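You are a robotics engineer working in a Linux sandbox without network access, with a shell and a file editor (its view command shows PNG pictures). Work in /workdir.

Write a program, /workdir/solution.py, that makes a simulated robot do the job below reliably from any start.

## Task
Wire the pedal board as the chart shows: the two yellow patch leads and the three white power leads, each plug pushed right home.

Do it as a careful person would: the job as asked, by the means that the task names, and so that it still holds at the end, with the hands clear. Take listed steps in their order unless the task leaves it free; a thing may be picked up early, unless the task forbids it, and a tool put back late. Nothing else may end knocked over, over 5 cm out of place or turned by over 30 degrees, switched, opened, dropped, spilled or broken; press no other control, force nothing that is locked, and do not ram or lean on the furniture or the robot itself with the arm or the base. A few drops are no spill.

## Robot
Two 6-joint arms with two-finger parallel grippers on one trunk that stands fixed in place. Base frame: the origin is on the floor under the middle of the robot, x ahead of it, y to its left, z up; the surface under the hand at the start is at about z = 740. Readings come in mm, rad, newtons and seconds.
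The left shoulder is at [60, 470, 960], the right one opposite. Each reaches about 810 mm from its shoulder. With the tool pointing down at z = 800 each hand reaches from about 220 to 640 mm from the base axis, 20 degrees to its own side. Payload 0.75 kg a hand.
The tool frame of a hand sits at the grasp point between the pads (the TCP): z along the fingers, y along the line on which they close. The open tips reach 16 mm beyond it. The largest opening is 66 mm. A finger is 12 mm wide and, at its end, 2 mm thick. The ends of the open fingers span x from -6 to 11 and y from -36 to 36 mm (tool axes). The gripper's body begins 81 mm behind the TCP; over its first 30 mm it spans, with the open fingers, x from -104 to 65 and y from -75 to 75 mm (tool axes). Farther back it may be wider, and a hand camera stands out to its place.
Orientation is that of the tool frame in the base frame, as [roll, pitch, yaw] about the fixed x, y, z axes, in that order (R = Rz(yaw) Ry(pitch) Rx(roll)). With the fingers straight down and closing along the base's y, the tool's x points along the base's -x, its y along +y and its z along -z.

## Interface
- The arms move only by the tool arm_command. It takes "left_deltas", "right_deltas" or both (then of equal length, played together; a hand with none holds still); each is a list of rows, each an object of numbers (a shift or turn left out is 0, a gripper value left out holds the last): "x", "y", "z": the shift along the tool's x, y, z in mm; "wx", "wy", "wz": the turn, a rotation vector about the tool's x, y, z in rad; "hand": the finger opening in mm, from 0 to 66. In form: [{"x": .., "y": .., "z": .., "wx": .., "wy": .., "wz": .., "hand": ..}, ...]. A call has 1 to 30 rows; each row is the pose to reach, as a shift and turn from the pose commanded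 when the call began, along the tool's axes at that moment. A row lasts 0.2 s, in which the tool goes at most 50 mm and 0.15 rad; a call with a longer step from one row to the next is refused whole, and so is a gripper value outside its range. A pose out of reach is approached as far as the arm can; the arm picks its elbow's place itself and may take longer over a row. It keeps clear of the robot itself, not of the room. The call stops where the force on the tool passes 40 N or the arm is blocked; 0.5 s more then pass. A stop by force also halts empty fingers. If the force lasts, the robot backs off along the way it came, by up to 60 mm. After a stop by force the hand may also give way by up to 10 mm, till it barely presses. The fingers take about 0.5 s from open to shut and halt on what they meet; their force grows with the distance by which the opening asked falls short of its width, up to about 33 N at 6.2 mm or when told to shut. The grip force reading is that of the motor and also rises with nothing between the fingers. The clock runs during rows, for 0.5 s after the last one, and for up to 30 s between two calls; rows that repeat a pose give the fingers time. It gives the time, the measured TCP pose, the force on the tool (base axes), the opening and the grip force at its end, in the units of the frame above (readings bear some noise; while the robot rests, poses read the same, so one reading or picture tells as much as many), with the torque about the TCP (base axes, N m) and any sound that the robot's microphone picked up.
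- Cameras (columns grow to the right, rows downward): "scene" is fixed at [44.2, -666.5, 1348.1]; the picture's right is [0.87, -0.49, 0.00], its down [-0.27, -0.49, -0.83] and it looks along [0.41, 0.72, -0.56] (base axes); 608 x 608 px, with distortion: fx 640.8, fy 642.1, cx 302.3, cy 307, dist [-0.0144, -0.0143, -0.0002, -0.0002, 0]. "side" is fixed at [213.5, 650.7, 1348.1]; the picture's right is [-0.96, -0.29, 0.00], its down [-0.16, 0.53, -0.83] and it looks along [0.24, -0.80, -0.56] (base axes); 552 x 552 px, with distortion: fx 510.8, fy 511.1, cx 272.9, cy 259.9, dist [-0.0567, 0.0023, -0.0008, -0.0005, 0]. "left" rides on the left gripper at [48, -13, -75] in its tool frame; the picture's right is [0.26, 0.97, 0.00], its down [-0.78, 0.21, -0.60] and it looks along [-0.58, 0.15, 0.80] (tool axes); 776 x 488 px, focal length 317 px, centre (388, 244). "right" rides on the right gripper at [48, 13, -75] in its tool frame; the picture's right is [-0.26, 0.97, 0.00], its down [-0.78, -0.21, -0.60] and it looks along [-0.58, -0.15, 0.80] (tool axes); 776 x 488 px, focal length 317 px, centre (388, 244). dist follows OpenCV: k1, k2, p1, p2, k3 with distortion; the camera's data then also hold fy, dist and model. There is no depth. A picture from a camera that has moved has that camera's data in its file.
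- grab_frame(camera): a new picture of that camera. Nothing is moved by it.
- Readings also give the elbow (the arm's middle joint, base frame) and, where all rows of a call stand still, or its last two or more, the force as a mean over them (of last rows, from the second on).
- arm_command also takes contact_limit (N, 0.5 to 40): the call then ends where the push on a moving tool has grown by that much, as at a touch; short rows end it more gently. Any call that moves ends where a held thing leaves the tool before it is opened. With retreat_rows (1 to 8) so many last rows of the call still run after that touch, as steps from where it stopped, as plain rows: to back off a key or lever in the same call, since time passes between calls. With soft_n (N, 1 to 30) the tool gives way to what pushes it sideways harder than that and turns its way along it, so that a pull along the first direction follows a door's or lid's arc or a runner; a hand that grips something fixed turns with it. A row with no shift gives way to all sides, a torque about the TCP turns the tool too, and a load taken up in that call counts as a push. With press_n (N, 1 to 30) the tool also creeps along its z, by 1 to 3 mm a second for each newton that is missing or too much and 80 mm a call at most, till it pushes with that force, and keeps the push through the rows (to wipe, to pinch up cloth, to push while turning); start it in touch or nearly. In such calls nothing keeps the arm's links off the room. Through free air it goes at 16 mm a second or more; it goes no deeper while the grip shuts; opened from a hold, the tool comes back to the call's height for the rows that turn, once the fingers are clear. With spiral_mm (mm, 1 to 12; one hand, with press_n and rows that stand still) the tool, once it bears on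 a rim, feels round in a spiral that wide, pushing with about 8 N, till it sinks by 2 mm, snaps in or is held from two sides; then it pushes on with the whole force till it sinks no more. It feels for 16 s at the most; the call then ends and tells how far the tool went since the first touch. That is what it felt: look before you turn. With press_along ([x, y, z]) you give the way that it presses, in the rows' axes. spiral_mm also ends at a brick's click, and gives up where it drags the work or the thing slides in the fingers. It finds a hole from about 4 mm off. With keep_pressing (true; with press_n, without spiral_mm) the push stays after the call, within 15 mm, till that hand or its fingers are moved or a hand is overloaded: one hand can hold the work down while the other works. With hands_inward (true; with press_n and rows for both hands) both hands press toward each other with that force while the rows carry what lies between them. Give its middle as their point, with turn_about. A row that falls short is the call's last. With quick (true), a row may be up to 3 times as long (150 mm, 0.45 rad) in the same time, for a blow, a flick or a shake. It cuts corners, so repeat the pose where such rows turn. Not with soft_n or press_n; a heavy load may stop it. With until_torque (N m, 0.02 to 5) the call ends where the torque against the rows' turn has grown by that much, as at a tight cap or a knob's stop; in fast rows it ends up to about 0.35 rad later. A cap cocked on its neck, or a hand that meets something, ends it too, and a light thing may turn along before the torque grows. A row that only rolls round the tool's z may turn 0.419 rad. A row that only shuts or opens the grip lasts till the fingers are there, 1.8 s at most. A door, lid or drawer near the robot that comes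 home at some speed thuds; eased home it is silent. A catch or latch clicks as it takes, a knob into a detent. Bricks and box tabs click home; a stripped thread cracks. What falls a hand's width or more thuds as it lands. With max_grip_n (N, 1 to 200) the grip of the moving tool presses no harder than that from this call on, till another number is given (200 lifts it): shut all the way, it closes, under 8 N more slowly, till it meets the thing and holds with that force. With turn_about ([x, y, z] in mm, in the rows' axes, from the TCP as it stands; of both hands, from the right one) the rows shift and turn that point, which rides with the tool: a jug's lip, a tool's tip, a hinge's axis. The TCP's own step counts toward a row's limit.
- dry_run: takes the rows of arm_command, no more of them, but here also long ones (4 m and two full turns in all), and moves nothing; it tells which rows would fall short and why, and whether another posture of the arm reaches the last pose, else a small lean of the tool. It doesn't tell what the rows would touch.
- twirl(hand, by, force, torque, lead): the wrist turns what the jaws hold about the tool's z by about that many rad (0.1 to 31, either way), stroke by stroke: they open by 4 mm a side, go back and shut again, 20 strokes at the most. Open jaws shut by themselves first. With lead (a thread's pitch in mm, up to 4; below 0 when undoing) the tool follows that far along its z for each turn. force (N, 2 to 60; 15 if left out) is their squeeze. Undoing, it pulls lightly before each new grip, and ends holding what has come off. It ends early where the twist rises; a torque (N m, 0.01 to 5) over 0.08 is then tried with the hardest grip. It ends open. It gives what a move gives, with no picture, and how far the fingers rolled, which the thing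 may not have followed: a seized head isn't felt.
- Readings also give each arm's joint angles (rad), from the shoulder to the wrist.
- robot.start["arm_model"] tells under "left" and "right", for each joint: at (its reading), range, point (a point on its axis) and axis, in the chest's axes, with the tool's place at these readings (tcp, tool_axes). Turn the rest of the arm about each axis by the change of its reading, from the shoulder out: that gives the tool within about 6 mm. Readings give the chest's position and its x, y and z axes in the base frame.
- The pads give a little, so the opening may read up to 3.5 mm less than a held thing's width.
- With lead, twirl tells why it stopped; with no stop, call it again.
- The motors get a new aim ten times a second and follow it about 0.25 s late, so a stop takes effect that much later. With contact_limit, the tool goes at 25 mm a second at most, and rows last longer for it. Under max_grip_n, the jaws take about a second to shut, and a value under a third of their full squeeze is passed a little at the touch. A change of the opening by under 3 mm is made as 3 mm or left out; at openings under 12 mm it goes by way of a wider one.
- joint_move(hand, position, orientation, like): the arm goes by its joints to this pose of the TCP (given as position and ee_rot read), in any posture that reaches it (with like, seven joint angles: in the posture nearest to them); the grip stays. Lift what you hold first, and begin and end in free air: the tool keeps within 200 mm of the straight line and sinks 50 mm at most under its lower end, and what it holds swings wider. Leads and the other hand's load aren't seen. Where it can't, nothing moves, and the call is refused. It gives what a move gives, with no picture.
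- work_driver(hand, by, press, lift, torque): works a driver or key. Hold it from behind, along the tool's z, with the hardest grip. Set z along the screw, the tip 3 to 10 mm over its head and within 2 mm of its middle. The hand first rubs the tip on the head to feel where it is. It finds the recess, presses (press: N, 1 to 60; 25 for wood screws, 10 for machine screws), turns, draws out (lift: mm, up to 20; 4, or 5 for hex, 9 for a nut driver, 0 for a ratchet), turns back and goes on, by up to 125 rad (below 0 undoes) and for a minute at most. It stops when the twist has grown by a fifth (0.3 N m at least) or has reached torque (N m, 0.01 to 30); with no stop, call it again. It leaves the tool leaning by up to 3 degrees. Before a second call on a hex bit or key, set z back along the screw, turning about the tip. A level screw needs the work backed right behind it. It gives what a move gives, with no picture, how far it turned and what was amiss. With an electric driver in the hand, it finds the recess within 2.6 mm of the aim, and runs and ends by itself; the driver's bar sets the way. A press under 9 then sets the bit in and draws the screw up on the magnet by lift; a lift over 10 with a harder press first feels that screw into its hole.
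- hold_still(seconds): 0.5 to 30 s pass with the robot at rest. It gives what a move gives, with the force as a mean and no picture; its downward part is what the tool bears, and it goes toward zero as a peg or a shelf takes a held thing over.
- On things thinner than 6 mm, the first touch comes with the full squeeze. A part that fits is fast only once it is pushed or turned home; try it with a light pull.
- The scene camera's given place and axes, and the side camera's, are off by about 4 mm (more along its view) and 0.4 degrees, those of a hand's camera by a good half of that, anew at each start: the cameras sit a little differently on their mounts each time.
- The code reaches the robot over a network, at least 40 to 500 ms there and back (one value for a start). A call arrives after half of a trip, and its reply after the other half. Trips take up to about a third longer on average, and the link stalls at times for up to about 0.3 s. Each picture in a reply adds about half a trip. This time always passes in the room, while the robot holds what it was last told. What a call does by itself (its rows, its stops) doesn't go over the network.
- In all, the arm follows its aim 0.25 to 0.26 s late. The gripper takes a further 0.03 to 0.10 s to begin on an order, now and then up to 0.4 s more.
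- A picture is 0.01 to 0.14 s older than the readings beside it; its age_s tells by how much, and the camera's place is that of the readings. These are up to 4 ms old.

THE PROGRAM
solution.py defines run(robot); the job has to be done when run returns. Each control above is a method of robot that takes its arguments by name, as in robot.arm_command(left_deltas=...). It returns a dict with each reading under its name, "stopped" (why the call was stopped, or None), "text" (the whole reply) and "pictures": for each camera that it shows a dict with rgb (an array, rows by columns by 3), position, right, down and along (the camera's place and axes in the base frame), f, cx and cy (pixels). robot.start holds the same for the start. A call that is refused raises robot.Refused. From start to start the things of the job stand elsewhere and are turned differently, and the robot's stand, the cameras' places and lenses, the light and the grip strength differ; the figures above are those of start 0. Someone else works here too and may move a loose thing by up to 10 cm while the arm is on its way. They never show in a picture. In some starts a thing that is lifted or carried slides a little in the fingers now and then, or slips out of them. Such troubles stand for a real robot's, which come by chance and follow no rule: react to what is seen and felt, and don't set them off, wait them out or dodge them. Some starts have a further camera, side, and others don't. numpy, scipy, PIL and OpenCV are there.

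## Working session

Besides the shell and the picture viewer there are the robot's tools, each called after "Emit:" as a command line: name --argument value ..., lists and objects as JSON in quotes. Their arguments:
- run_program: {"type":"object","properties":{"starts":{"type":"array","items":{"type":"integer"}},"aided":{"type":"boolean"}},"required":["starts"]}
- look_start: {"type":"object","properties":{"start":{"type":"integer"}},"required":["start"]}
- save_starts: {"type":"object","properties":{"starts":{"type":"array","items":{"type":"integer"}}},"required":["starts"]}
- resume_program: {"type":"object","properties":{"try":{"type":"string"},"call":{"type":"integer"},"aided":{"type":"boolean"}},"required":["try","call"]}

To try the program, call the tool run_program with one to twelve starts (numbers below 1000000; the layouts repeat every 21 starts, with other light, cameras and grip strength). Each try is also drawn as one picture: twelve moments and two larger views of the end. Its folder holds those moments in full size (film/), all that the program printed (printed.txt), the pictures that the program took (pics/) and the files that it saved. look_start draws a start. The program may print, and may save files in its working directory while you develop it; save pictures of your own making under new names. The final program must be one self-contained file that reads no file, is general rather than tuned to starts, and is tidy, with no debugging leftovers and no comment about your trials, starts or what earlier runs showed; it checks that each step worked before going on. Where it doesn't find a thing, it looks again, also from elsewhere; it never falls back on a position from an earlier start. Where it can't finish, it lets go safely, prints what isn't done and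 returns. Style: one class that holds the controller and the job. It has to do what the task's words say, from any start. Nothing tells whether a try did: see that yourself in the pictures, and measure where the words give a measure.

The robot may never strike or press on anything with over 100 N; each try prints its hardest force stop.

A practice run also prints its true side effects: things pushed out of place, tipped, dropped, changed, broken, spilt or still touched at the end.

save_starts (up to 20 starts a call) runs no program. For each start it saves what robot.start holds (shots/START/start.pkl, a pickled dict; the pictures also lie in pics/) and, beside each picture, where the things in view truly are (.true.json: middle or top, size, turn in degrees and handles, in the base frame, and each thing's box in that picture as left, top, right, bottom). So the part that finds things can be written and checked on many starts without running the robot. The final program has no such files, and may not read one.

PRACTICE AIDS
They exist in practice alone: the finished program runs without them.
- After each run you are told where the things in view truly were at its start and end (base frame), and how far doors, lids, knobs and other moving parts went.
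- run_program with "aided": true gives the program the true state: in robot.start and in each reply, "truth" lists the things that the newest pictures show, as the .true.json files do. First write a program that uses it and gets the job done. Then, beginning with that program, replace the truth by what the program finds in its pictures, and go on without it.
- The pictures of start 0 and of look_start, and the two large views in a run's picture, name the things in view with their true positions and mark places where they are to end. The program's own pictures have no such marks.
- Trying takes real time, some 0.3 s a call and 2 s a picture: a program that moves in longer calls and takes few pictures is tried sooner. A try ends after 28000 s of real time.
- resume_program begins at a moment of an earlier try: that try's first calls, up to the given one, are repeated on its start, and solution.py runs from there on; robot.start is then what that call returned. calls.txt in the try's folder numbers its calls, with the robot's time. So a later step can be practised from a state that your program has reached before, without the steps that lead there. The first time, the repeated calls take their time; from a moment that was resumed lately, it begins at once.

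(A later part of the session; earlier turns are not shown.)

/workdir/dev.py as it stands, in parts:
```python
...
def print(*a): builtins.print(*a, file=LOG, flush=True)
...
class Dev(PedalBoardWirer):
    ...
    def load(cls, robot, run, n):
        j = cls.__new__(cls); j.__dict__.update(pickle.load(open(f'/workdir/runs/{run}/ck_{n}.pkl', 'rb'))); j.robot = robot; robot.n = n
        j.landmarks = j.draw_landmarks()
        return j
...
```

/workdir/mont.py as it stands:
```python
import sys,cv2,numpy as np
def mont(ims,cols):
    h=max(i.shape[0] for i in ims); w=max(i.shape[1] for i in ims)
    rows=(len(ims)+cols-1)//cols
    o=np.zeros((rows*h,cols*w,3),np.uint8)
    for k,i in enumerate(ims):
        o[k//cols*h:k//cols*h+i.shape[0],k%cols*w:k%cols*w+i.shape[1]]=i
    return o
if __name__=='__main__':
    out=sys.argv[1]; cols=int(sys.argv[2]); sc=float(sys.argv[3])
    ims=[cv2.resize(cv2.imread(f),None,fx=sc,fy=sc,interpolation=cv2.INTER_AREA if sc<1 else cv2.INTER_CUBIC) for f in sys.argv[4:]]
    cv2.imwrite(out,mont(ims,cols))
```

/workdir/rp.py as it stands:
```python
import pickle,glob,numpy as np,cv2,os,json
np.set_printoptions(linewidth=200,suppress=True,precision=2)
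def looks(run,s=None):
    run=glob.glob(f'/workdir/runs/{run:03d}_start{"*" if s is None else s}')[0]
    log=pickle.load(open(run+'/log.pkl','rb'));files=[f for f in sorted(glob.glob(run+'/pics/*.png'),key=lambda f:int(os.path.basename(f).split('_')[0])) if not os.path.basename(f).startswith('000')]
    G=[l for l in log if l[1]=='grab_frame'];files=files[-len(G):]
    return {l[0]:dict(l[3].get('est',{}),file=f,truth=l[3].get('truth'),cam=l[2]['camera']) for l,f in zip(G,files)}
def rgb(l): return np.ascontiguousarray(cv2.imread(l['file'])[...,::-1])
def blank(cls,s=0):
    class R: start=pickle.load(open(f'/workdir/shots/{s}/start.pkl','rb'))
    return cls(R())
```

```bash
cd /workdir && sed -n '/^WIRE 82 /,/^WIRE 107/p' runs/024_start55/log.txt | cut -c1-160; sed -n '/^WIRE 381 /,/^WIRE 400/p' runs/024_start55/log.txt | cut -c1-160; sed -n '/^WIRE 854 /,$p' runs/024_start55/log.txt | grep -v look | cut -c1-160 | head -60; cat v.py
```

```text
WIRE 82 DELAY 12 V -195.0 real 304
    look 84 right m=9 tcp [-140.8 -222.1 140.1] corr [-0.1 0.0 0.0] [0 -0 0] board [14.3 71.3 3.3] 105.0
     fit white [-102.8 -232.6 -40.4] [256.9 0.0] 0.93
  clutter 84 0
 PICK 84 right tilt 10 at [-103 -233 257]
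    look 86 right m=0 tcp [-97.9 -218.2 24.3] corr [0.0 0.0 0.0] [0 0 0] board [14.3 71.3 3.3] 105.0
     fit white [-101.8 -232.7 -41.5] [269.3 -11.5] 0.86
    look 88 right m=0 tcp [-101.0 -220.6 -10.8] corr [0.0 0.0 0.0] [0 0 0] board [14.3 71.3 3.3] 105.0
     fit white [-102.0 -232.0 -41.9] [266.5 -22.2] 1.0
   picked -4.3 93 [-101.0 -217.6 -29.2]  F [2.1 0.7 0.4] w 9.5 32.3
    look 96 right m=8 tcp [-40.4 -197.5 39.7] corr [0.1 0.4 0.2] [1 -1 0] board [14.4 71.4 3.6] 105.2
     fit white [13.2 -0.1 -12.0] [-0.3 -22.8] 0.75
! SETBACK 96 ['advance', 'wire', 'wire', 'see_hold']
Setback: the plug sits badly in the fingers
 LAY 97 [-102.0 -232.0 -40.5 4.7 0.0]
    look 104 left m=13 tcp [-107.4 32.4 141.7] corr [0.7 -0.0 -0.2] [1 -1 0] board [14.3 71.5 3.3] 105.3
     seen y[-124 101 343]1.00/183 y[-110 147 344]1.00/181 y[-57 -57 30]1.00/171 w[-62 26 338]0.95/175 w[-50 244 10]0.98/164 w[-80 -19 338]0.95/166 w[-58 292 10]
    look 107 right m=9 tcp [-145.6 -221.0 136.2] corr [-0.3 -0.0 -0.3] [-0 1 1] board [14.3 71.5 3.4] 105.3
     seen w[-100 -232 264]0.95/174 y[-58 -56 31]0.91/164 w[-63 26 338]0.98/137 w[-81 -19 338]0.95/138 | gaps y-155:0.1 w65:-0.3
  loose y[-57 -57 30]>-105 y[-110 147 344]>155 y[-124 101 343]>-25 w[-100 -232 264]>-195 w[-62 26 338]>25 w[-80 -19 338]>-65 w[-58 292 10]>195 w[-50 244 10]>105
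  forecast 1.03 now 0.25
WIRE 107 DELAY 12 V -195.0 real 389
WIRE 381 DELAY 12 V -195.0 real 1077
    look 383 right m=9 tcp [-133.3 -199.5 136.0] corr [0.1 0.0 0.2] [1 -1 0] board [15.0 71.6 3.4] 105.7
     fit white [-90.5 -209.8 -40.5] [285.6 -0.2] 0.91
  clutter 383 0
 PICK 383 right tilt 20 at [-91 -210 286]
    look 385 right m=2 tcp [-93.5 -195.0 27.5] corr [-0.1 -0.3 -0.2] [0 -0 -1] board [15.2 71.9 3.4] 106.3
     fit white [-90.4 -208.9 -41.7] [294.5 -19.0] 0.86
    look 387 right m=0 tcp [-98.9 -198.0 -13.4] corr [0.0 0.0 0.0] [0 0 0] board [15.2 71.9 3.4] 106.3
     fit white [-91.2 -207.4 -41.1] [293.0 -24.0] 1.0
   picked -1.7 390 [-96.1 -194.6 -24.7]  F [-3.1 -3.3 1.3] w 9.5 33.3
    look 393 right m=5 tcp [-44.6 -193.4 39.3] corr [-0.1 0.7 -0.5] [1 -0 -0] board [15.2 71.9 3.4] 106.5
     fit white [13.3 0.4 -15.8] [-0.2 -23.1] 0.82
! SETBACK 393 ['advance', 'wire', 'wire', 'see_hold']
Setback: the plug sits badly in the fingers
 LAY 394 [-91.2 -207.4 -40.5 5.1 0.0]
    look 400 right m=9 tcp [-126.7 -197.3 140.9] corr [0.1 0.2 0.4] [1 -1 1] board [15.2 72.0 3.4] 106.5
     seen w[-91 -209 289]0.89/189 w[-35 -305 -3]0.64/65 | gaps y-105:0.0 y-155:0.1 y155:0.0 y-25:0.0 w65:0.1 w25:-0.3 w-65:0.0 w195:0.0 w105:0.0
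  loose w[-91 -209 289]>-195
  forecast 0.17 now 0.17
WIRE 400 DELAY 12 V -195.0 real 1135
WIRE 854 DELAY 12 V -195.0 real 2421
     fit white [-85.6 -221.3 -40.5] [295.6 -0.1] 0.95
  clutter 856 0
 PICK 856 right tilt 30 at [-86 -221 296]
     fit white [-86.1 -220.1 -41.9] [301.8 -19.2] 0.98
     fit white [-86.9 -218.4 -41.3] [301.2 -21.4] 1.0
   picked -3.7 863 [-93.7 -204.3 -27.0]  F [-3.3 -3.6 2.5] w 9.5 33.6
     fit white [17.3 0.2 -14.9] [-0.4 -12.8] 0.61
     fit white [17.8 0.1 -15.0] [-0.2 -12.4] 0.52
      at   871 [1.0 0.7 0.0] [-0.0 -0.3] F [-4.1 -2.9 2.2] w 9.5 33.3
      F  4 872 [1.7 0.3 0.4] [-0.3 -0.2] F [-8.8 -3.0 4.9] w 9.5 33.3
      F  7 873 [3.9 0.3 1.0] [-0.1 0.1] F [-5.8 0.8 -1.2] w 9.5 33.4
      F 10 874 [4.9 0.6 0.5] [0.1 -0.1] F [-14.7 -3.9 2.7] w 9.1 33.4
      F 13 875 [6.2 0.5 0.2] [-0.4 -0.2] F [-22.6 -5.2 6.0] w 9.1 33.1
      F 16 876 [6.7 0.7 0.1] [-0.2 -0.2] F [-22.9 -3.7 7.8] w 9.5 32.5
      F 19 877 [7.8 0.4 0.2] [-0.2 -0.0] F [-23.1 -2.7 3.6] w 9.1 32.7
      F 22 878 [10.4 0.3 0.6] [0.3 0.0] F [-20.5 0.4 1.7] w 9.5 33.0
      F 22 879 [13.4 -0.2 0.8] [0.3 0.0] F [-20.2 0.7 1.6] w 9.5 33.2
      F  0 880 [13.1 -1.5 0.7] [-0.2 0.0] F [-6.5 -4.9 3.5] w 9.5 33.5
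 PUSH True snap False n 9 max 22 roll 0 q [0.81 0.85 1.32 -0.95 0.63 1.40] 880 [13.1 -1.5 0.7] [-0.2 0.0] F [-6.5 -4.9 3.5] w 9.5 33.5
     fit white [14.6 0.2 -14.1] [-0.0 -20.6] 0.7
! SETBACK 881 ['wire', 'insert', 'make_fast', 'make_fast', 'see_hold']
Setback: the plug sits badly in the fingers
     seen w[-40 -371 351]0.64/120 | gaps y-105:0.0 y-155:0.1 y155:0.0 y-25:0.0 w65:0.1 w-195:4.8 w25:-0.3 w-65:0.0 w195:0.0 w105:0.0
     seen | gaps y-155:0.1 w-195:4.6
     seen | gaps y-105:0.1 y-155:0.1 y-25:0.1 w-195:4.6 w25:0.1 w-65:-0.0
     seen | gaps y-105:0.1 y-155:0.1 y155:0.1 y-25:0.1 w65:0.4 w-195:4.6 w25:0.1 w-65:-0.0 w195:-0.0 w105:-0.1
INSPECT 892 y-105:0.1 y-155:0.1 y155:0.1 y-25:0.1 w65:0.4 w-195:4.6 w25:0.1 w-65:-0.0 w195:-0.0 w105:-0.1
RESEAT 892 DELAY 12 V 4.609284073562246
 PICK 892 right tilt 40 at [-5 -195 0]
     fit white [-5.7 -194.4 1.0] [-4.4 -0.9] 0.93
     fit white [-6.5 -194.0 1.3] [-4.5 -1.3] 1.0
   picked -1.5 900 [-23.9 -193.2 12.3]  F [-2.2 -2.3 4.3] w 9.5 33.1
     fit white [16.6 0.3 -11.3] [-0.0 -1.1] 0.86
 FAST 901 False
     fit white [17.2 0.3 -11.5] [0.0 -1.2] 0.86
      at   907 [-0.7 0.4 -0.5] [-0.1 -0.2] F [-5.2 -4.5 1.7] w 9.5 33.2
      F  4 908 [0.6 0.5 -0.3] [-0.1 -0.1] F [-4.7 -0.9 2.7] w 9.5 32.9
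      F  7 909 [1.4 0.4 -0.4] [0.2 -0.2] F [-8.4 -2.4 1.0] w 9.5 33.2
      F 10 910 [2.3 0.5 -0.3] [0.2 0.0] F [-8.8 0.9 -0.6] w 9.5 33.2
      F 13 911 [3.4 0.8 0.1] [0.3 0.1] F [-11.1 -0.7 -0.1] w 9.5 32.7
      F 16 SNAP 912 [7.7 0.9 0.1] [0.3 0.2] F [-9.0 3.3 -2.8] w 9.5 33.0
      F 16 SNAP 913 [9.1 1.1 -0.3] [0.1 0.1] F [-21.7 -4.1 3.8] w 9.5 33.1
      F  0 SNAP 914 [9.0 0.2 -0.1] [-0.2 -0.2] F [-11.8 -7.2 4.3] w 9.5 33.1
 PUSH True snap True n 7 max 16 roll 0 q [0.79 0.86 1.28 -0.87 0.64 1.31] 914 [9.0 0.2 -0.1] [-0.2 -0.2] F [-11.8 -7.2 4.3] w 9.5 33.1
     seen | gaps y-155:0.2 w-195:0.1
     seen | gaps y-105:-0.2 y-155:0.2 y-25:0.2 w-195:0.1 w25:0.0 w-65:-0.0
     seen | gaps y-105:-0.2 y-155:0.2 y155:0.0 y-25:0.2 w65:0.4 w-195:0.1 w25:-0.1 w-65:-0.0 w105:-0.2
     seen | gaps y-105:-0.2 y-155:0.2 y155:0.0 y-25:0.2 w65:0.4 w-195:0.1 w25:-0.1 w-65:-0.0 w195:-0.1 w105:-0.2
INSPECT 925 y-105:-0.2 y-155:0.2 y155:0.0 y-25:0.2 w65:0.4 w-195:0.1 w25:-0.1 w-65:-0.0 w195:-0.1 w105:-0.2
END real 2566 calls 926
import sys
from rp import *
from mont import mont
# v.py run start cols scale n n n
L=looks(int(sys.argv[1]),int(sys.argv[2]));ims=[];sc=float(sys.argv[4])
for n in sys.argv[5:]:
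    n=min(L,key=lambda k:abs(k-int(n)))
    I=cv2.resize(cv2.imread(L[n]['file'])[::-1,::-1],None,fx=sc,fy=sc,interpolation=cv2.INTER_AREA if sc<1 else cv2.INTER_CUBIC);cv2.putText(I,str(n),(5,25),0,.9,(0,255,0),2);ims.append(I)
cv2.imwrite('tmp/m.png',mont(ims,int(sys.argv[3])))
```

```bash
cd /workdir && python3 v.py 24 55 2 .8 383 385 387 393; sed -n '/^WIRE 1[56]. /,/^WIRE 2[3-9]/p' runs/024_start53/log.txt | grep -vE 'look|  F ' | cut -c1-160 | head -60
```

```text
WIRE 162 POWER 18 V 25.0 real 573
     fit white [-113.5 -61.7 -40.5] [278.6 -0.2] 0.95
  clutter 164 0
 PICK 164 left tilt 30 at [-114 -62 279]
     fit white [-112.9 -62.2 -41.1] [285.9 -16.2] 0.86
     fit white [-114.0 -59.9 -41.8] [286.0 -20.3] 1.0
     fit white [13.8 -0.1 -14.5] [0.2 -18.8] 0.8
! SETBACK 174 ['advance', 'wire', 'wire', 'see_hold']
Setback: the plug sits badly in the fingers
 LAY 175 [-114.0 -59.9 -40.5 5.0 0.0]
     seen w[-100 -207 356]1.00/189 w[-106 190 12]0.95/180 y[-144 -174 5]0.95/156 y[-173 -68 29]1.00/145 w[-114 -63 275]0.89/144 w[-143 -50 301]0.95/126 w[-9 227
     seen w[-114 -61 277]1.00/189 w[-96 -159 -3]1.00/180 w[-100 -207 355]0.95/168 y[-144 -174 6]1.00/148 w[-144 -49 301]0.75/164 | gaps y155:-0.2 y-25:-0.3
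     seen w[-114 -62 278]0.95/170 w[-100 -207 355]0.95/151 w[-96 -159 -3]0.91/157 w[-105 191 12]0.93/142 w[-75 236 11]0.95/135 w[-144 -50 301]0.98/122 | gaps y1
     seen y[-144 -174 5]1.00/159 y[-173 -68 29]1.00/158 w[-114 -63 273]0.93/165 w[-143 -50 302]0.91/142 w[-107 -206 356]0.61/178 w[-84 429 274]0.77/116 | gaps y
  loose y[-173 -68 29]>-105 y[-144 -174 5]>-155 w[-75 236 11]>195 w[-106 190 12]>105 w[-96 -159 -3]>65 w[-100 -207 356]>-195 w[-114 -61 277]>25 w[-143 -50 302]>
  forecast 2.67 now 1.77
WIRE 189 POWER 18 V 25.0 real 683
     fit white [-113.5 -62.3 -40.4] [277.6 -0.2] 0.98
  clutter 191 0
 PICK 191 left tilt 30 at [-114 -62 278]
     fit white [-112.8 -62.3 -41.9] [284.8 -18.9] 0.95
     fit white [-113.9 -60.5 -41.6] [285.1 -20.6] 1.0
     fit white [15.2 -0.1 -14.4] [0.3 -19.6] 0.61
! SETBACK 203 ['advance', 'wire', 'wire', 'see_hold']
Setback: the plug sits badly in the fingers
 LAY 204 [-113.9 -60.5 -40.5 5.0 0.0]
     seen w[-97 -159 357]0.95/197 y[-173 -68 30]1.00/167 y[-144 -174 6]0.98/168 w[-100 -207 356]0.95/170 w[-106 190 12]1.00/155 w[-138 -59 293]0.93/162 w[-113 -
  loose y[-173 -68 30]>-105 y[-144 -174 6]>-155 w[-75 236 10]>195 w[-106 190 12]>105 w[-97 -159 357]>65 w[-100 -207 356]>-195 w[-113 -63 276]>25 w[-138 -59 293]
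  forecast 2.15 now 1.31
WIRE 211 POWER 18 V 25.0 real 775
     fit white [-113.4 -62.6 -40.5] [277.3 -0.3] 0.89
  clutter 213 0
 PICK 213 left tilt 30 at [-113 -63 277]
     fit white [-112.9 -62.8 -42.0] [283.9 -18.8] 1.0
     fit white [-113.6 -61.2 -41.5] [284.1 -20.8] 0.98
     fit white [14.4 -0.1 -15.3] [0.3 -20.7] 0.64
! SETBACK 224 ['advance', 'wire', 'wire', 'see_hold']
Setback: the plug sits badly in the fingers
 LAY 225 [-113.6 -61.2 -40.5 5.0 0.0]
     seen w[-106 191 11]0.95/152 w[-100 -207 355]0.98/149 w[-114 -62 276]0.93/155 w[-75 236 11]0.98/144 w[-97 -159 -3]0.89/157 w[-136 -64 290]1.00/133 | gaps y1
  loose y[-173 -68 30]>-105 y[-144 -174 6]>-155 w[-75 236 11]>195 w[-106 191 11]>105 w[-97 -159 -3]>65 w[-100 -207 355]>-195 w[-114 -62 276]>25 w[-136 -64 290]>
  forecast 1.82 now 0.00
WIRE 232 POWER 9 V 105.0 real 864
```

View /workdir/tmp/m.png

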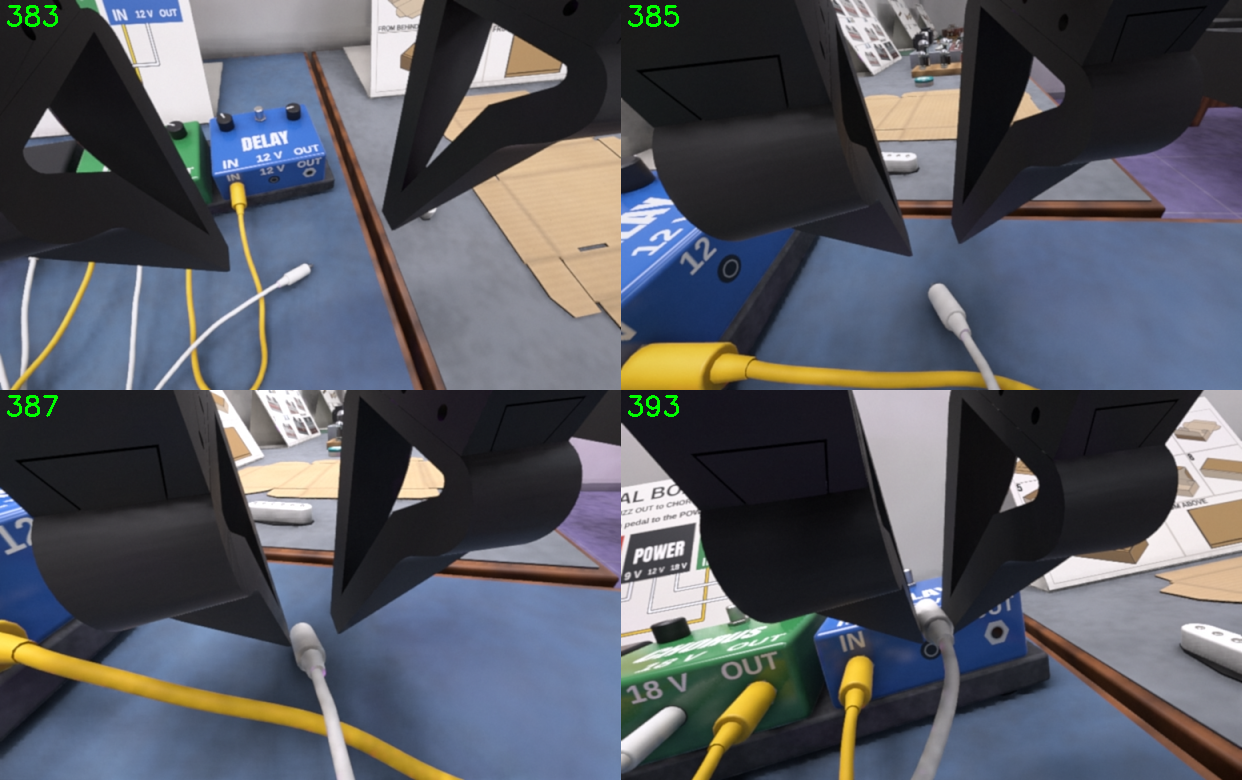

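```bash
cd /workdir && grep -E '^WIRE|^! S|^RESEAT|  loose|  plan|^Setback| LAY|PUSH' runs/024_start53/log.txt | cut -c1-200 | sed 's/ roll.*//; s/real.*//' | grep -v '^! SETB' | head -120
```

```text
  plan yellow [-99 136 10] FUZZ OUT 155.0
  plan yellow [-91 102 11] CHORUS IN -25.0
  plan yellow [-167 -62 28] CHORUS OUT -105.0
  plan yellow [-145 -106 25] DELAY IN -155.0
  plan white [-65 238 7] FUZZ 9 V 195.0
  plan white [-61 190 6] POWER 9 V 105.0
  plan white [-96 -159 -2] POWER 12 V 65.0
  plan white [-100 -207 356] DELAY 12 V -195.0
  plan white [-119 50 331] POWER 18 V 25.0
  plan white [-143 5 332] CHORUS 18 V -65.0
  loose y[-99 136 10]>155 y[-91 102 11]>-25 y[-167 -62 28]>-105 y[-145 -106 25]>-155 w[-65 238 7]>195 w[-61 190 6]>105 w[-96 -159 -2]>65 w[-100 -207 356]>-195 w[-119 50 331]>25 w[-143 5 332]>-65
WIRE 29 DELAY IN -155.0 
 LAY 41 [-145.1 -175.8 -39.0 0.1 0.0]
  loose y[-99 136 10]>155 y[-91 102 11]>-25 y[-172 -68 29]>-105 y[-144 -175 5]>-155 w[-65 238 7]>195 w[-61 190 6]>105 w[-96 -159 -3]>65 w[-100 -207 356]>-195 w[-120 50 330]>25 w[-142 5 332]>-65
WIRE 51 POWER 9 V 105.0 
 LAY 61 [-105.8 189.8 -40.5 0.1 0.0]
  loose y[-99 137 11]>155 y[-91 102 11]>-25 y[-172 -68 29]>-105 y[-144 -175 5]>-155 w[-76 236 10]>195 w[-105 191 11]>105 w[-96 -159 -3]>65 w[-100 -207 356]>-195 w[-120 50 330]>25 w[-142 5 332]>-65
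WIRE 67 FUZZ OUT 155.0 
 PUSH True snap False n 7 max 16
 PUSH True snap True n 10 max 22
  loose y[-73 71 342]>-25 y[-173 -68 29]>-105 y[-144 -174 5]>-155 w[-75 236 10]>195 w[-105 190 11]>105 w[-96 -159 -3]>65 w[-100 -207 355]>-195 w[-117 51 307]>25 w[-143 5 332]>-65
WIRE 109 CHORUS 18 V -65.0 
 LAY 119 [-142.6 -35.3 -40.5 -0.5 0.0]
  loose y[-70 61 331]>-25 y[-173 -68 29]>-105 y[-145 -174 6]>-155 w[-76 236 9]>195 w[-106 191 11]>105 w[-96 -159 -3]>65 w[-100 -207 356]>-195 w[-112 51 302]>25 w[-144 -39 314]>-65
WIRE 129 CHORUS IN -25.0 
 PUSH True snap True n 10 max 16
  loose y[-173 -68 29]>-105 y[-145 -174 6]>-155 w[-75 236 10]>195 w[-106 191 11]>105 w[-97 -159 -3]>65 w[-100 -207 356]>-195 w[-113 -62 279]>25 w[-144 -43 316]>-65
WIRE 162 POWER 18 V 25.0 
Setback: the plug sits badly in the fingers
 LAY 175 [-114.0 -59.9 -40.5 5.0 0.0]
  loose y[-173 -68 29]>-105 y[-144 -174 5]>-155 w[-75 236 11]>195 w[-106 190 12]>105 w[-96 -159 -3]>65 w[-100 -207 356]>-195 w[-114 -61 277]>25 w[-143 -50 302]>-65
WIRE 189 POWER 18 V 25.0 
Setback: the plug sits badly in the fingers
 LAY 204 [-113.9 -60.5 -40.5 5.0 0.0]
  loose y[-173 -68 30]>-105 y[-144 -174 6]>-155 w[-75 236 10]>195 w[-106 190 12]>105 w[-97 -159 357]>65 w[-100 -207 356]>-195 w[-113 -63 276]>25 w[-138 -59 293]>-65
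WIRE 211 POWER 18 V 25.0 
Setback: the plug sits badly in the fingers
 LAY 225 [-113.6 -61.2 -40.5 5.0 0.0]
  loose y[-173 -68 30]>-105 y[-144 -174 6]>-155 w[-75 236 11]>195 w[-106 191 11]>105 w[-97 -159 -3]>65 w[-100 -207 355]>-195 w[-114 -62 276]>25 w[-136 -64 290]>-65
WIRE 232 POWER 9 V 105.0 
 PUSH True snap True n 8 max 16
  loose y[-173 -68 30]>-105 y[-144 -174 6]>-155 w[-76 241 32]>195 w[-97 -159 -3]>65 w[-100 -207 355]>-195 w[-114 -62 276]>25 w[-136 -64 290]>-65
WIRE 263 FUZZ 9 V 195.0 
 PUSH True snap True n 9 max 22
  loose y[-173 -68 30]>-105 y[-144 -174 6]>-155 w[-97 -159 -3]>65 w[-100 -207 355]>-195 w[-114 -62 277]>25 w[-136 -64 290]>-65
WIRE 293 DELAY 12 V -195.0 
 PUSH True snap True n 7 max 13
  loose y[-173 -69 30]>-105 y[-141 -174 6]>-155 w[-68 -148 347]>65 w[-114 -61 270]>25 w[-136 -64 290]>-65
WIRE 326 POWER 18 V 25.0 
Setback: the plug sits badly in the fingers
 LAY 341 [-113.4 -61.3 -40.5 5.0 0.0]
  loose y[-173 -68 30]>-105 y[-141 -174 6]>-155 w[-68 -148 347]>65 w[-113 -61 279]>25 w[-137 -67 286]>-65
WIRE 354 POWER 18 V 25.0 
Setback: the plug sits badly in the fingers
 LAY 368 [-113.1 -61.2 -40.5 5.0 0.0]
  loose y[-173 -68 30]>-105 y[-141 -174 6]>-155 w[-68 -148 346]>65 w[-111 -61 280]>25 w[-136 -69 286]>-65
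WIRE 377 POWER 18 V 25.0 
Setback: the plug sits badly in the fingers
 LAY 392 [-111.3 -60.9 -40.5 5.0 0.0]
  loose y[-173 -68 30]>-105 y[-141 -174 6]>-155 w[-68 -148 347]>65 w[-112 -61 281]>25 w[-136 -71 284]>-65
WIRE 401 POWER 18 V 25.0 
Setback: the plug sits badly in the fingers
 LAY 418 [-112.6 -60.6 -40.5 5.0 0.0]
  loose y[-173 -68 30]>-105 y[-141 -174 6]>-155 w[-68 -148 346]>65 w[-113 -61 280]>25 w[-136 -72 282]>-65
WIRE 427 POWER 18 V 25.0 
Setback: the plug sits badly in the fingers
 LAY 442 [-112.5 -61.3 -40.5 5.0 0.0]
  loose y[-173 -68 30]>-105 y[-141 -174 6]>-155 w[-68 -148 347]>65 w[-111 -60 280]>25 w[-136 -72 283]>-65
WIRE 452 POWER 18 V 25.0 
Setback: the plug sits badly in the fingers
 LAY 467 [-111.0 -59.4 -40.5 5.0 0.0]
  loose y[-173 -68 30]>-105 y[-141 -174 6]>-155 w[-68 -148 347]>65 w[-111 -61 277]>25 w[-136 -73 281]>-65
WIRE 477 POWER 12 V 65.0 
 PUSH True snap True n 8 max 16
  loose y[-167 -52 34]>-105 y[-113 -81 34]>-155 w[-108 -62 259]>25 w[-125 -70 279]>-65
WIRE 507 DELAY IN -155.0 
! SLIDE 509 DELAY IN site 0 by [35 -7]
  loose y[-160 -31 46]>-105 y[-83 -86 34]>-155 w[-108 -61 254]>25 w[-125 -68 283]>-65
WIRE 525 DELAY IN -155.0 
 PUSH True snap True n 12 max 16
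  loose y[-162 -25 76]>-105 w[-108 -62 253]>25 w[-125 -68 283]>-65
WIRE 560 CHORUS OUT -105.0 
 PUSH True snap False n 13 max 25
 PUSH True snap True n 4 max 16
  loose w[-108 -62 253]>25 w[-125 -68 283]>-65
WIRE 597 CHORUS 18 V -65.0 
! SLIDE 599 CHORUS 18 V site -19 by [-34 39]
RESEAT 611 POWER 12 V 2.966217502714899
 PUSH True snap False n 6 max 22
 PUSH True snap False n 5 max 22
  loose w[-91 -59 285]>25 w[-125 -61 287]>-65
WIRE 635 POWER 18 V 25.0 
Setback: the plug sits badly in the fingers
 LAY 648 [-90.8 -56.6 -40.5 5.2 0.0]
  loose w[-92 -59 290]>25 w[-125 -62 290]>-65
WIRE 654 POWER 18 V 25.0 
Setback: the plug sits badly in the fingers
 LAY 667 [-92.6 -57.7 -40.5 5.2 0.0]
  loose w[-92 -59 292]>25 w[-125 -65 292]>-65
WIRE 673 POWER 18 V 25.0 
Setback: the plug sits badly in the fingers
 LAY 686 [-92.3 -57.0 -40.5 5.2 0.0]
  loose w[-92 -59 288]>25 w[-126 -69 290]>-65
WIRE 692 CHORUS 18 V -65.0 
 PUSH True snap True n 7 max 16
  loose w[-136 -153 304]>25
WIRE 722 POWER 18 V 25.0 
! SLIDE 725 POWER 18 V site -19 by [21 14]
  loose w[-110 -135 319]>25
WIRE 737 POWER 18 V 25.0 
 PUSH True snap True n 7 max 16
RESEAT 783 DELAY 12 V None
Setback: the plug is not where it was
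  loose w[-63 -66 270]>-195
WIRE 789 DELAY 12 V -195.0 
Setback: the plug is not where it was
  loose w[-63 -68 263]>-195
WIRE 800 DELAY 12 V -195.0 
! SLIDE 802 DELAY 12 V site 10 by [-23 -27]
  loose w[-32 -135 324]>-195
```

```bash
cd /workdir && sed -n '/^WIRE 737 /,/^WIRE 800/p' runs/024_start53/log.txt | grep -vE '  F ' | cut -c1-200 | head -70;  python3 v.py 24 53 3 .6 509 599 637 725 739 772 776 780 783
```

```text
WIRE 737 POWER 18 V 25.0 real 2419
    look 740 left m=18 tcp [-160.6 -128.0 140.2] corr [-0.1 0.1 -0.2] [1 0 -0] board [-17.6 74.6 2.0] -121.8
     fit white [-110.0 -134.5 -40.5] [319.2 0.0] 0.89
  clutter 740 0
 PICK 740 left tilt 30 at [-110 -135 319]
    look 742 left m=4 tcp [-120.4 -123.1 27.2] corr [0.2 0.1 0.1] [1 -0 -0] board [-17.6 74.6 2.0] -121.9
     fit white [-110.3 -134.0 -40.3] [319.0 0.5] 0.91
    look 744 left m=4 tcp [-121.0 -122.4 -8.0] corr [-0.0 0.1 0.0] [0 0 -0] board [-17.6 74.6 1.9] -121.8
     fit white [-110.3 -134.3 -40.4] [319.1 0.1] 0.95
    look 750 left m=6 tcp [-44.1 12.8 41.1] corr [0.6 0.1 -0.0] [-3 -1 1] board [-17.6 74.5 1.9] -121.5
     fit white [15.6 0.1 -12.6] [0.1 1.2] 0.84
    look 752 left m=3 tcp [-37.3 15.7 13.9] corr [0.2 -0.3 0.3] [-1 -1 -0] board [-17.6 74.6 1.9] -121.5
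     fit white [16.0 0.1 -12.8] [-0.0 1.4] 0.7
      at   759 [-1.0 -1.8 0.2] [0.0 0.1] F [-4.7 -1.2 1.7] w 9.4 32.6
 PUSH True snap True n 7 max 16 roll 0 q [0.73 0.67 1.56 -0.52 0.62 1.08] 766 [9.2 0.1 0.0] [0.1 -0.2] F [-4.8 -0.8 0.7] w 9.4 32.8
    look 771 right m=11 tcp [-111.0 -173.1 142.2] corr [-0.2 -0.0 -0.1] [-0 -0 1] board [-17.6 74.6 1.9] -121.3
     seen | gaps y-105:0.2 y-155:0.0
    look 774 left m=14 tcp [-112.5 -46.1 138.0] corr [-0.9 -0.4 0.4] [1 1 -0] board [-17.6 74.6 1.9] -121.3
     seen | gaps y-25:0.0 y-105:0.1 y-155:0.0 w65:0.0 w25:-0.2 w-65:-0.0
    look 776 left m=12 tcp [-106.2 134.0 140.3] corr [0.2 0.0 0.2] [-0 -1 0] board [-17.6 74.6 1.9] -121.3
     seen | gaps y155:-0.1 y-25:0.0 y-105:0.1 y-155:0.0 w195:0.0 w105:-0.1 w65:0.0 w25:-0.2 w-65:-0.0
    look 778 right m=9 tcp [-152.2 -214.8 142.2] corr [-0.1 -0.3 -0.4] [-1 0 0] board [-17.6 74.6 1.9] -121.3
     seen | gaps y155:-0.1 y-25:0.0 y-105:0.1 y-155:-0.0 w195:0.0 w105:-0.1 w65:0.0 w25:-0.2 w-65:-0.0
    look 781 right m=14 tcp [-151.8 -135.3 140.1] corr [0.0 0.3 0.1] [1 -1 -1] board [-17.6 74.6 1.9] -121.3
     seen | gaps y155:-0.1 y-25:0.0 y-105:-0.2 y-155:-0.1 w195:0.0 w105:-0.1 w65:0.0 w25:-0.2 w-65:-0.0
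    look 783 right m=7 tcp [-77.4 -249.1 136.5] corr [-0.2 0.0 -0.2] [-0 0 0] board [-17.6 74.6 2.0] -121.2
     seen | gaps y155:-0.1 y-25:0.0 y-105:-0.2 y-155:-0.1 w195:0.0 w105:-0.1 w65:0.0 w25:-0.2 w-65:-0.0
INSPECT 783 y155:-0.1 y-25:0.0 y-105:-0.2 y-155:-0.1 w195:0.0 w105:-0.1 w65:0.0 w-195:None w25:-0.2 w-65:-0.0
RESEAT 783 DELAY 12 V None
 PICK 783 right tilt 40 at [0 -195 0]
    look 785 right m=9 tcp [-16.0 -196.3 63.6] corr [0.5 0.6 1.0] [2 -2 -0] board [-17.7 74.5 2.0] -121.6
     fit white [0.0 -195.0 0.0] [0.0 0.0] 0.0
! SETBACK 785 ['reseat', 'reseat', 'pick', 'pick', 'pinch']
Setback: the plug is not where it was
    look 787 right m=9 tcp [-112.1 -186.5 135.0] corr [-0.3 -0.1 -0.2] [-1 1 0] board [-17.7 74.5 2.0] -121.6
     seen w[-63 -66 270]0.82/133 | gaps y155:-0.1 y-25:0.0 y-105:-0.2 y-155:0.2 w195:0.0 w105:-0.1 w65:0.0 w25:-0.2 w-65:-0.0
    look 789 right m=9 tcp [-145.9 -199.8 137.0] corr [-0.2 -0.1 -0.2] [-1 0 1] board [-17.7 74.5 2.1] -121.7
     seen | gaps y155:-0.1 y-25:0.0 y-105:-0.2 y-155:0.0 w195:0.0 w105:-0.1 w65:0.0 w25:-0.2 w-65:-0.0
  loose w[-63 -66 270]>-195
  forecast 2.84 now 2.84
WIRE 789 DELAY 12 V -195.0 real 2599
    look 792 left m=12 tcp [-104.1 -53.1 139.0] corr [-0.3 -0.0 -0.1] [1 1 -1] board [-17.7 74.5 2.1] -121.6
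     fit white [-63.3 -69.3 -40.5] [270.6 -0.1] 0.77
  clutter 792 122
 PICK 792 left tilt 0 at [-63 -69 271]
    look 794 left m=4 tcp [-58.3 -50.1 23.6] corr [0.2 0.0 -0.7] [1 0 0] board [-17.9 74.6 2.1] -121.5
     fit white [-63.4 -69.7 -41.1] [278.4 -0.9] 0.48
! SETBACK 794 ['wire', 'wire', 'pick', 'pick', 'pinch']
Setback: the plug is not where it was
    look 798 left m=12 tcp [-108.1 -51.0 136.2] corr [-0.1 -0.1 0.2] [-0 -0 1] board [-17.9 74.6 2.1] -121.5
     seen w[-63 -69 271]0.77/116 | gaps y155:-0.1 y-25:0.2 y-105:0.1 y-155:0.0 w195:0.0 w105:-0.1 w65:0.0 w25:-0.2 w-65:-0.0
    look 800 left m=13 tcp [-144.9 -69.8 137.7] corr [-0.0 0.2 -0.1] [1 0 0] board [-17.9 74.6 2.1] -121.5
     seen w[-63 -68 263]0.91/111 | gaps y155:-0.1 y-25:0.1 y-105:0.2 y-155:0.0 w195:0.0 w105:-0.1 w65:0.0 w25:-0.2 w-65:-0.2
  loose w[-63 -68 263]>-195
  forecast 3.21 now 3.21
WIRE 800 DELAY 12 V -195.0 real 2630
```

View /workdir/tmp/m.png

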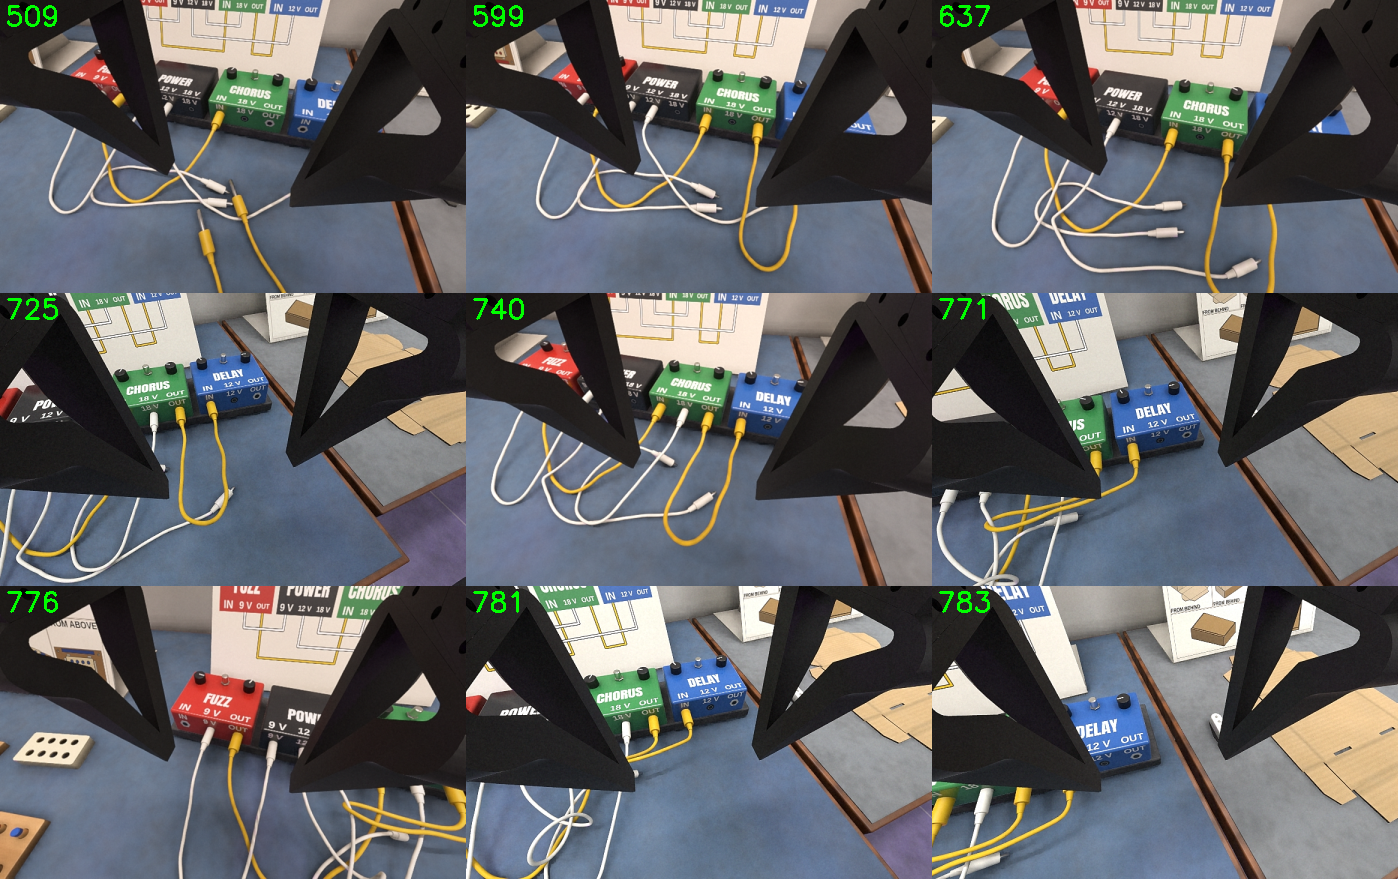

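```bash
cd /workdir && python3 - <<'EOF'
import pickle,glob,re,cv2,numpy as np
from mont import mont
ims=[]
for d in sorted(glob.glob('runs/024_start*')):
    log={l[0]:l for l in pickle.load(open(d+'/log.pkl','rb'))}
    for m in re.finditer(r'! SLIDE (\d+) (.*)',open(d+'/log.txt').read()):
        n=int(m[1]);w=[]
        for k in range(n+5,n+14):
            r=log[k][3]
            for h in('left','right'):
                if r.get(h+'_grasp_force',0)>15: w.append((r[h+'_grip_width'],np.round(r[h+'_contact_force']).tolist()))
        print(d[5:],n,m[2],w[:2])
        I=cv2.imread(f'{d}/clut{n:03d}.jpg');cv2.putText(I,d[-2:],(280,14),0,.5,(0,255,0),1);ims.append(I)
cv2.imwrite('tmp/m.png',mont(ims,4))
EOF
```

```text
024_start53 509 DELAY IN site 0 by [35 -7] [(12.6, [2.0, 2.0, 4.0]), (12.6, [-5.0, -7.0, 1.0])]
024_start53 599 CHORUS 18 V site -19 by [-34 39] [(4.7, [-2.0, 2.0, 4.0]), (4.7, [10.0, -11.0, -1.0])]
024_start53 725 POWER 18 V site -19 by [21 14] [(5.0, [-3.0, -4.0, 2.0]), (5.0, [-4.0, -7.0, 2.0])]
024_start53 802 DELAY 12 V site 10 by [-23 -27] [(9.7, [-3.0, 0.0, 14.0]), (9.7, [8.0, -5.0, -2.0])]
024_start53 822 DELAY 12 V site -19 by [-51 5] []Traceback (most recent call last):
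  File "<stdin>", line 9, in <module>
KeyError: 1018
```

View /workdir/tmp/m.png

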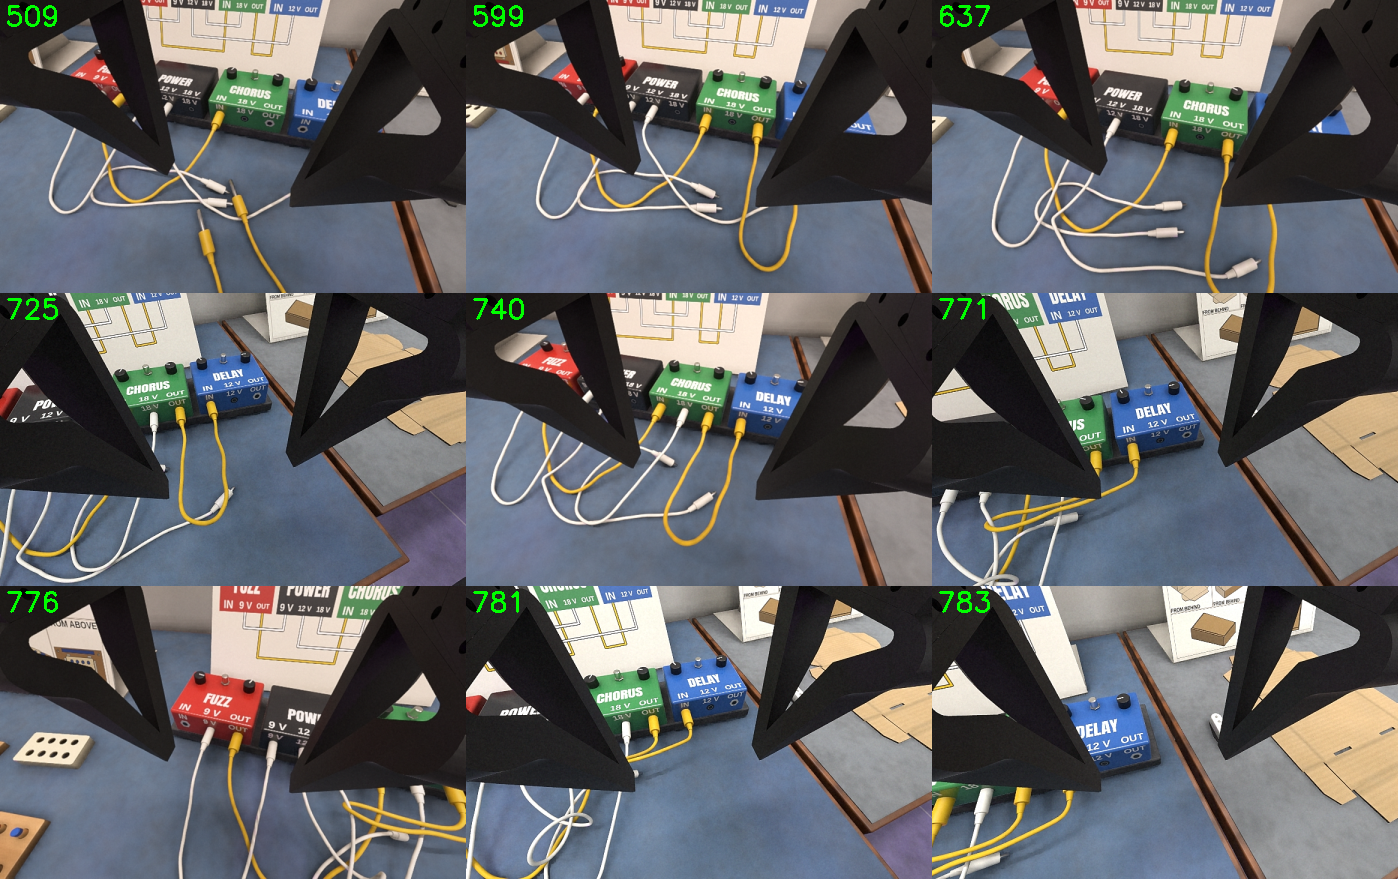

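```bash
cd /workdir && cat > sl.py <<'EOF'
import pickle,glob,re,cv2,sys,numpy as np
from mont import mont
ims=[]
for d in sorted(glob.glob(f'runs/{sys.argv[1]}_start*')):
    log={l[0]:l for l in pickle.load(open(d+'/log.pkl','rb'))}
    for m in re.finditer(r'! SLIDE (\d+) (.*)',open(d+'/log.txt').read()):
        n=int(m[1]);w=[]
        for k in range(n+5,n+14):
            r=log[k][3] if k in log else {}
            for h in('left','right'):
                if r.get(h+'_grasp_force',0)>15: w.append((r[h+'_grip_width'],np.round(r[h+'_contact_force']).tolist()))
        print(d[5:],n,m[2],w[:2])
        I=cv2.imread(f'{d}/clut{n:03d}.jpg');cv2.putText(I,d[14:],(280,14),0,.5,(0,255,0),1);ims.append(I)
cv2.imwrite('tmp/m.png',mont(ims,4))
EOF
python3 sl.py 024; sed -n '/^WIRE 597 /,/^WIRE 635/p' runs/024_start53/log.txt | cut -c1-220 | head -40
```

```text
024_start53 509 DELAY IN site 0 by [35 -7] [(12.6, [2.0, 2.0, 4.0]), (12.6, [-5.0, -7.0, 1.0])]
024_start53 599 CHORUS 18 V site -19 by [-34 39] [(4.7, [-2.0, 2.0, 4.0]), (4.7, [10.0, -11.0, -1.0])]
024_start53 725 POWER 18 V site -19 by [21 14] [(5.0, [-3.0, -4.0, 2.0]), (5.0, [-4.0, -7.0, 2.0])]
024_start53 802 DELAY 12 V site 10 by [-23 -27] [(9.7, [-3.0, 0.0, 14.0]), (9.7, [8.0, -5.0, -2.0])]
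024_start53 822 DELAY 12 V site -19 by [-51 5] []
024_start53 1013 DELAY 12 V site 10 by [35 2] []
024_start59 108 DELAY IN site 0 by [-24 46] [(13.0, [-4.0, -2.0, 1.0]), (13.0, [-5.0, -3.0, 1.0])]
024_start59 122 DELAY IN site -19 by [-32 31] [(5.4, [-6.0, -6.0, 15.0]), (5.0, [1.0, -7.0, 6.0])]
024_start60 235 POWER 18 V site 10 by [-4 -25] [(9.6, [1.0, 0.0, 6.0]), (9.6, [-5.0, 4.0, 2.0])]
024_start60 393 POWER 9 V site -19 by [15 -32] [(4.9, [1.0, 0.0, 10.0]), (4.9, [-3.0, 2.0, 2.0])]
024_start62 214 POWER 18 V site 10 by [20 15] [(9.7, [-0.0, 0.0, 8.0]), (9.7, [-5.0, -7.0, 3.0])]
WIRE 597 CHORUS 18 V -65.0 real 1899
    look 599 left m=19 tcp [-168.5 -54.7 138.3] corr [-0.6 -0.2 -0.2] [0 1 -1] board [2.7 63.9 2.4] -61.5
     fit white [-125.4 -68.3 -40.5] [282.1 0.0] 0.89
  clutter 599 62
! SLIDE 599 CHORUS 18 V site -19 by [-34 39]
    look 601 left m=2 tcp [-126.6 -56.2 25.2] corr [0.3 0.5 -0.5] [1 1 2] board [2.7 63.9 2.4] -61.7
     fit white [-125.7 -67.9 -40.2] [282.3 -0.4] 0.91
    look 603 left m=0 tcp [-130.9 -35.0 -12.4] corr [0.0 0.0 0.0] [0 0 0] board [2.7 63.9 2.4] -61.7
     fit white [-125.9 -67.7 -40.6] [282.4 -0.4] 0.86
! TEXT 610 heard: pop
  find_board 611 left True [-17.3 73.4 2.4] -121.0
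    look 611 left m=0 tcp [-181.6 -41.3 141.1] corr [22.9 -19.3 0.3] [-2 -1 59] board [-17.3 73.4 2.4] -121.0
     seen w[-91 -59 285]1.00/155 w[-136 -153 304]0.95/151 w[-125 -61 287]0.98/147 w[-32 133 186]0.93/126 w[-82 404 282]0.80/146 w[-92 463 99]0.82/128 | gaps y155:-0.3 y-25:-0.1 y-105:-0.2 y-155:0.0 w195:0.0 w105:0.0 w65:
RESEAT 611 POWER 12 V 2.966217502714899
 PICK 611 left tilt 40 at [-3 65 0]
    look 613 left m=15 tcp [-21.7 66.7 67.3] corr [0.5 0.1 0.4] [-1 -1 0] board [-17.4 73.2 2.4] -120.4
     fit white [-3.7 64.7 0.7] [0.6 0.8] 0.95
    look 615 left m=8 tcp [-22.3 66.5 33.9] corr [0.1 0.1 0.2] [1 -0 0] board [-17.3 73.3 2.5] -120.8
     fit white [-4.4 64.6 1.0] [0.7 0.2] 0.98
   picked -3.3 618 [-23.2 64.6 9.7]  F [1.0 -1.6 3.7] w 9.7 32.6
    look 619 left m=4 tcp [-22.8 64.9 9.9] corr [0.4 0.4 0.1] [0 -0 -2] board [-17.6 73.0 2.5] -119.1
     fit white [19.1 -0.0 -9.4] [0.0 1.6] 0.77
      at   619 [5.3 0.1 0.7] [0.3 1.5] F [1.0 -1.6 3.7] w 9.7 32.6
      F 13 620 [7.8 -0.4 0.4] [-0.4 0.2] F [-9.6 -0.3 -0.2] w 9.7 33.2
      F 13 621 [8.9 -0.3 0.3] [-0.2 0.1] F [-13.4 -0.1 1.3] w 9.7 32.9
      F 16 622 [9.1 -0.6 0.1] [0.2 -0.1] F [-20.1 0.7 5.4] w 9.7 32.6
      F 19 623 [9.2 -0.8 -0.2] [0.3 -0.1] F [-26.3 3.6 4.5] w 9.7 33.1
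      F 22 624 [9.3 -1.1 -0.3] [0.0 -0.3] F [-28.5 2.6 6.1] w 9.7 33.1
      F  0 625 [8.8 -0.3 -0.0] [0.3 -0.1] F [-8.0 3.0 5.8] w 9.7 32.9
 PUSH True snap False n 6 max 22 roll 0 q [0.70 0.60 1.80 -1.11 0.44 1.65] 625 [8.8 -0.3 -0.0] [0.3 -0.1] F [-8.0 3.0 5.8] w 9.7 32.9
    look 626 left m=3 tcp [-19.0 64.6 10.3] corr [-0.0 0.0 0.4] [-1 -1 2] board [-17.5 72.7 2.5] -120.3
     fit white [19.6 0.2 -9.4] [0.3 2.8] 0.84
      at   626 [9.4 0.0 0.6] [0.5 1.1] F [-8.0 3.0 5.8] w 9.7 32.9
      F 13 627 [10.0 -0.5 -0.1] [-0.1 0.2] F [-16.6 1.7 8.1] w 9.7 32.8
      F 16 628 [10.1 -0.6 -0.2] [0.0 -0.0] F [-21.5 3.4 7.5] w 9.7 33.6
      F 19 629 [10.1 -0.7 -0.3] [-0.0 -0.1] F [-24.7 2.2 5.6] w 9.7 33.0
      F 22 630 [10.2 -0.9 -0.5] [-0.1 -0.2] F [-29.1 2.9 7.7] w 9.7 32.8
      F  0 631 [9.6 -0.0 -0.2] [0.3 -0.2] F [-6.0 2.2 5.0] w 9.7 33.4
 PUSH True snap False n 5 max 22 roll 0 q [0.70 0.60 1.79 -1.03 0.44 1.55] 631 [9.6 -0.0 -0.2] [0.3 -0.2] F [-6.0 2.2 5.0] w 9.7 33.4
 FAST 631 True
```

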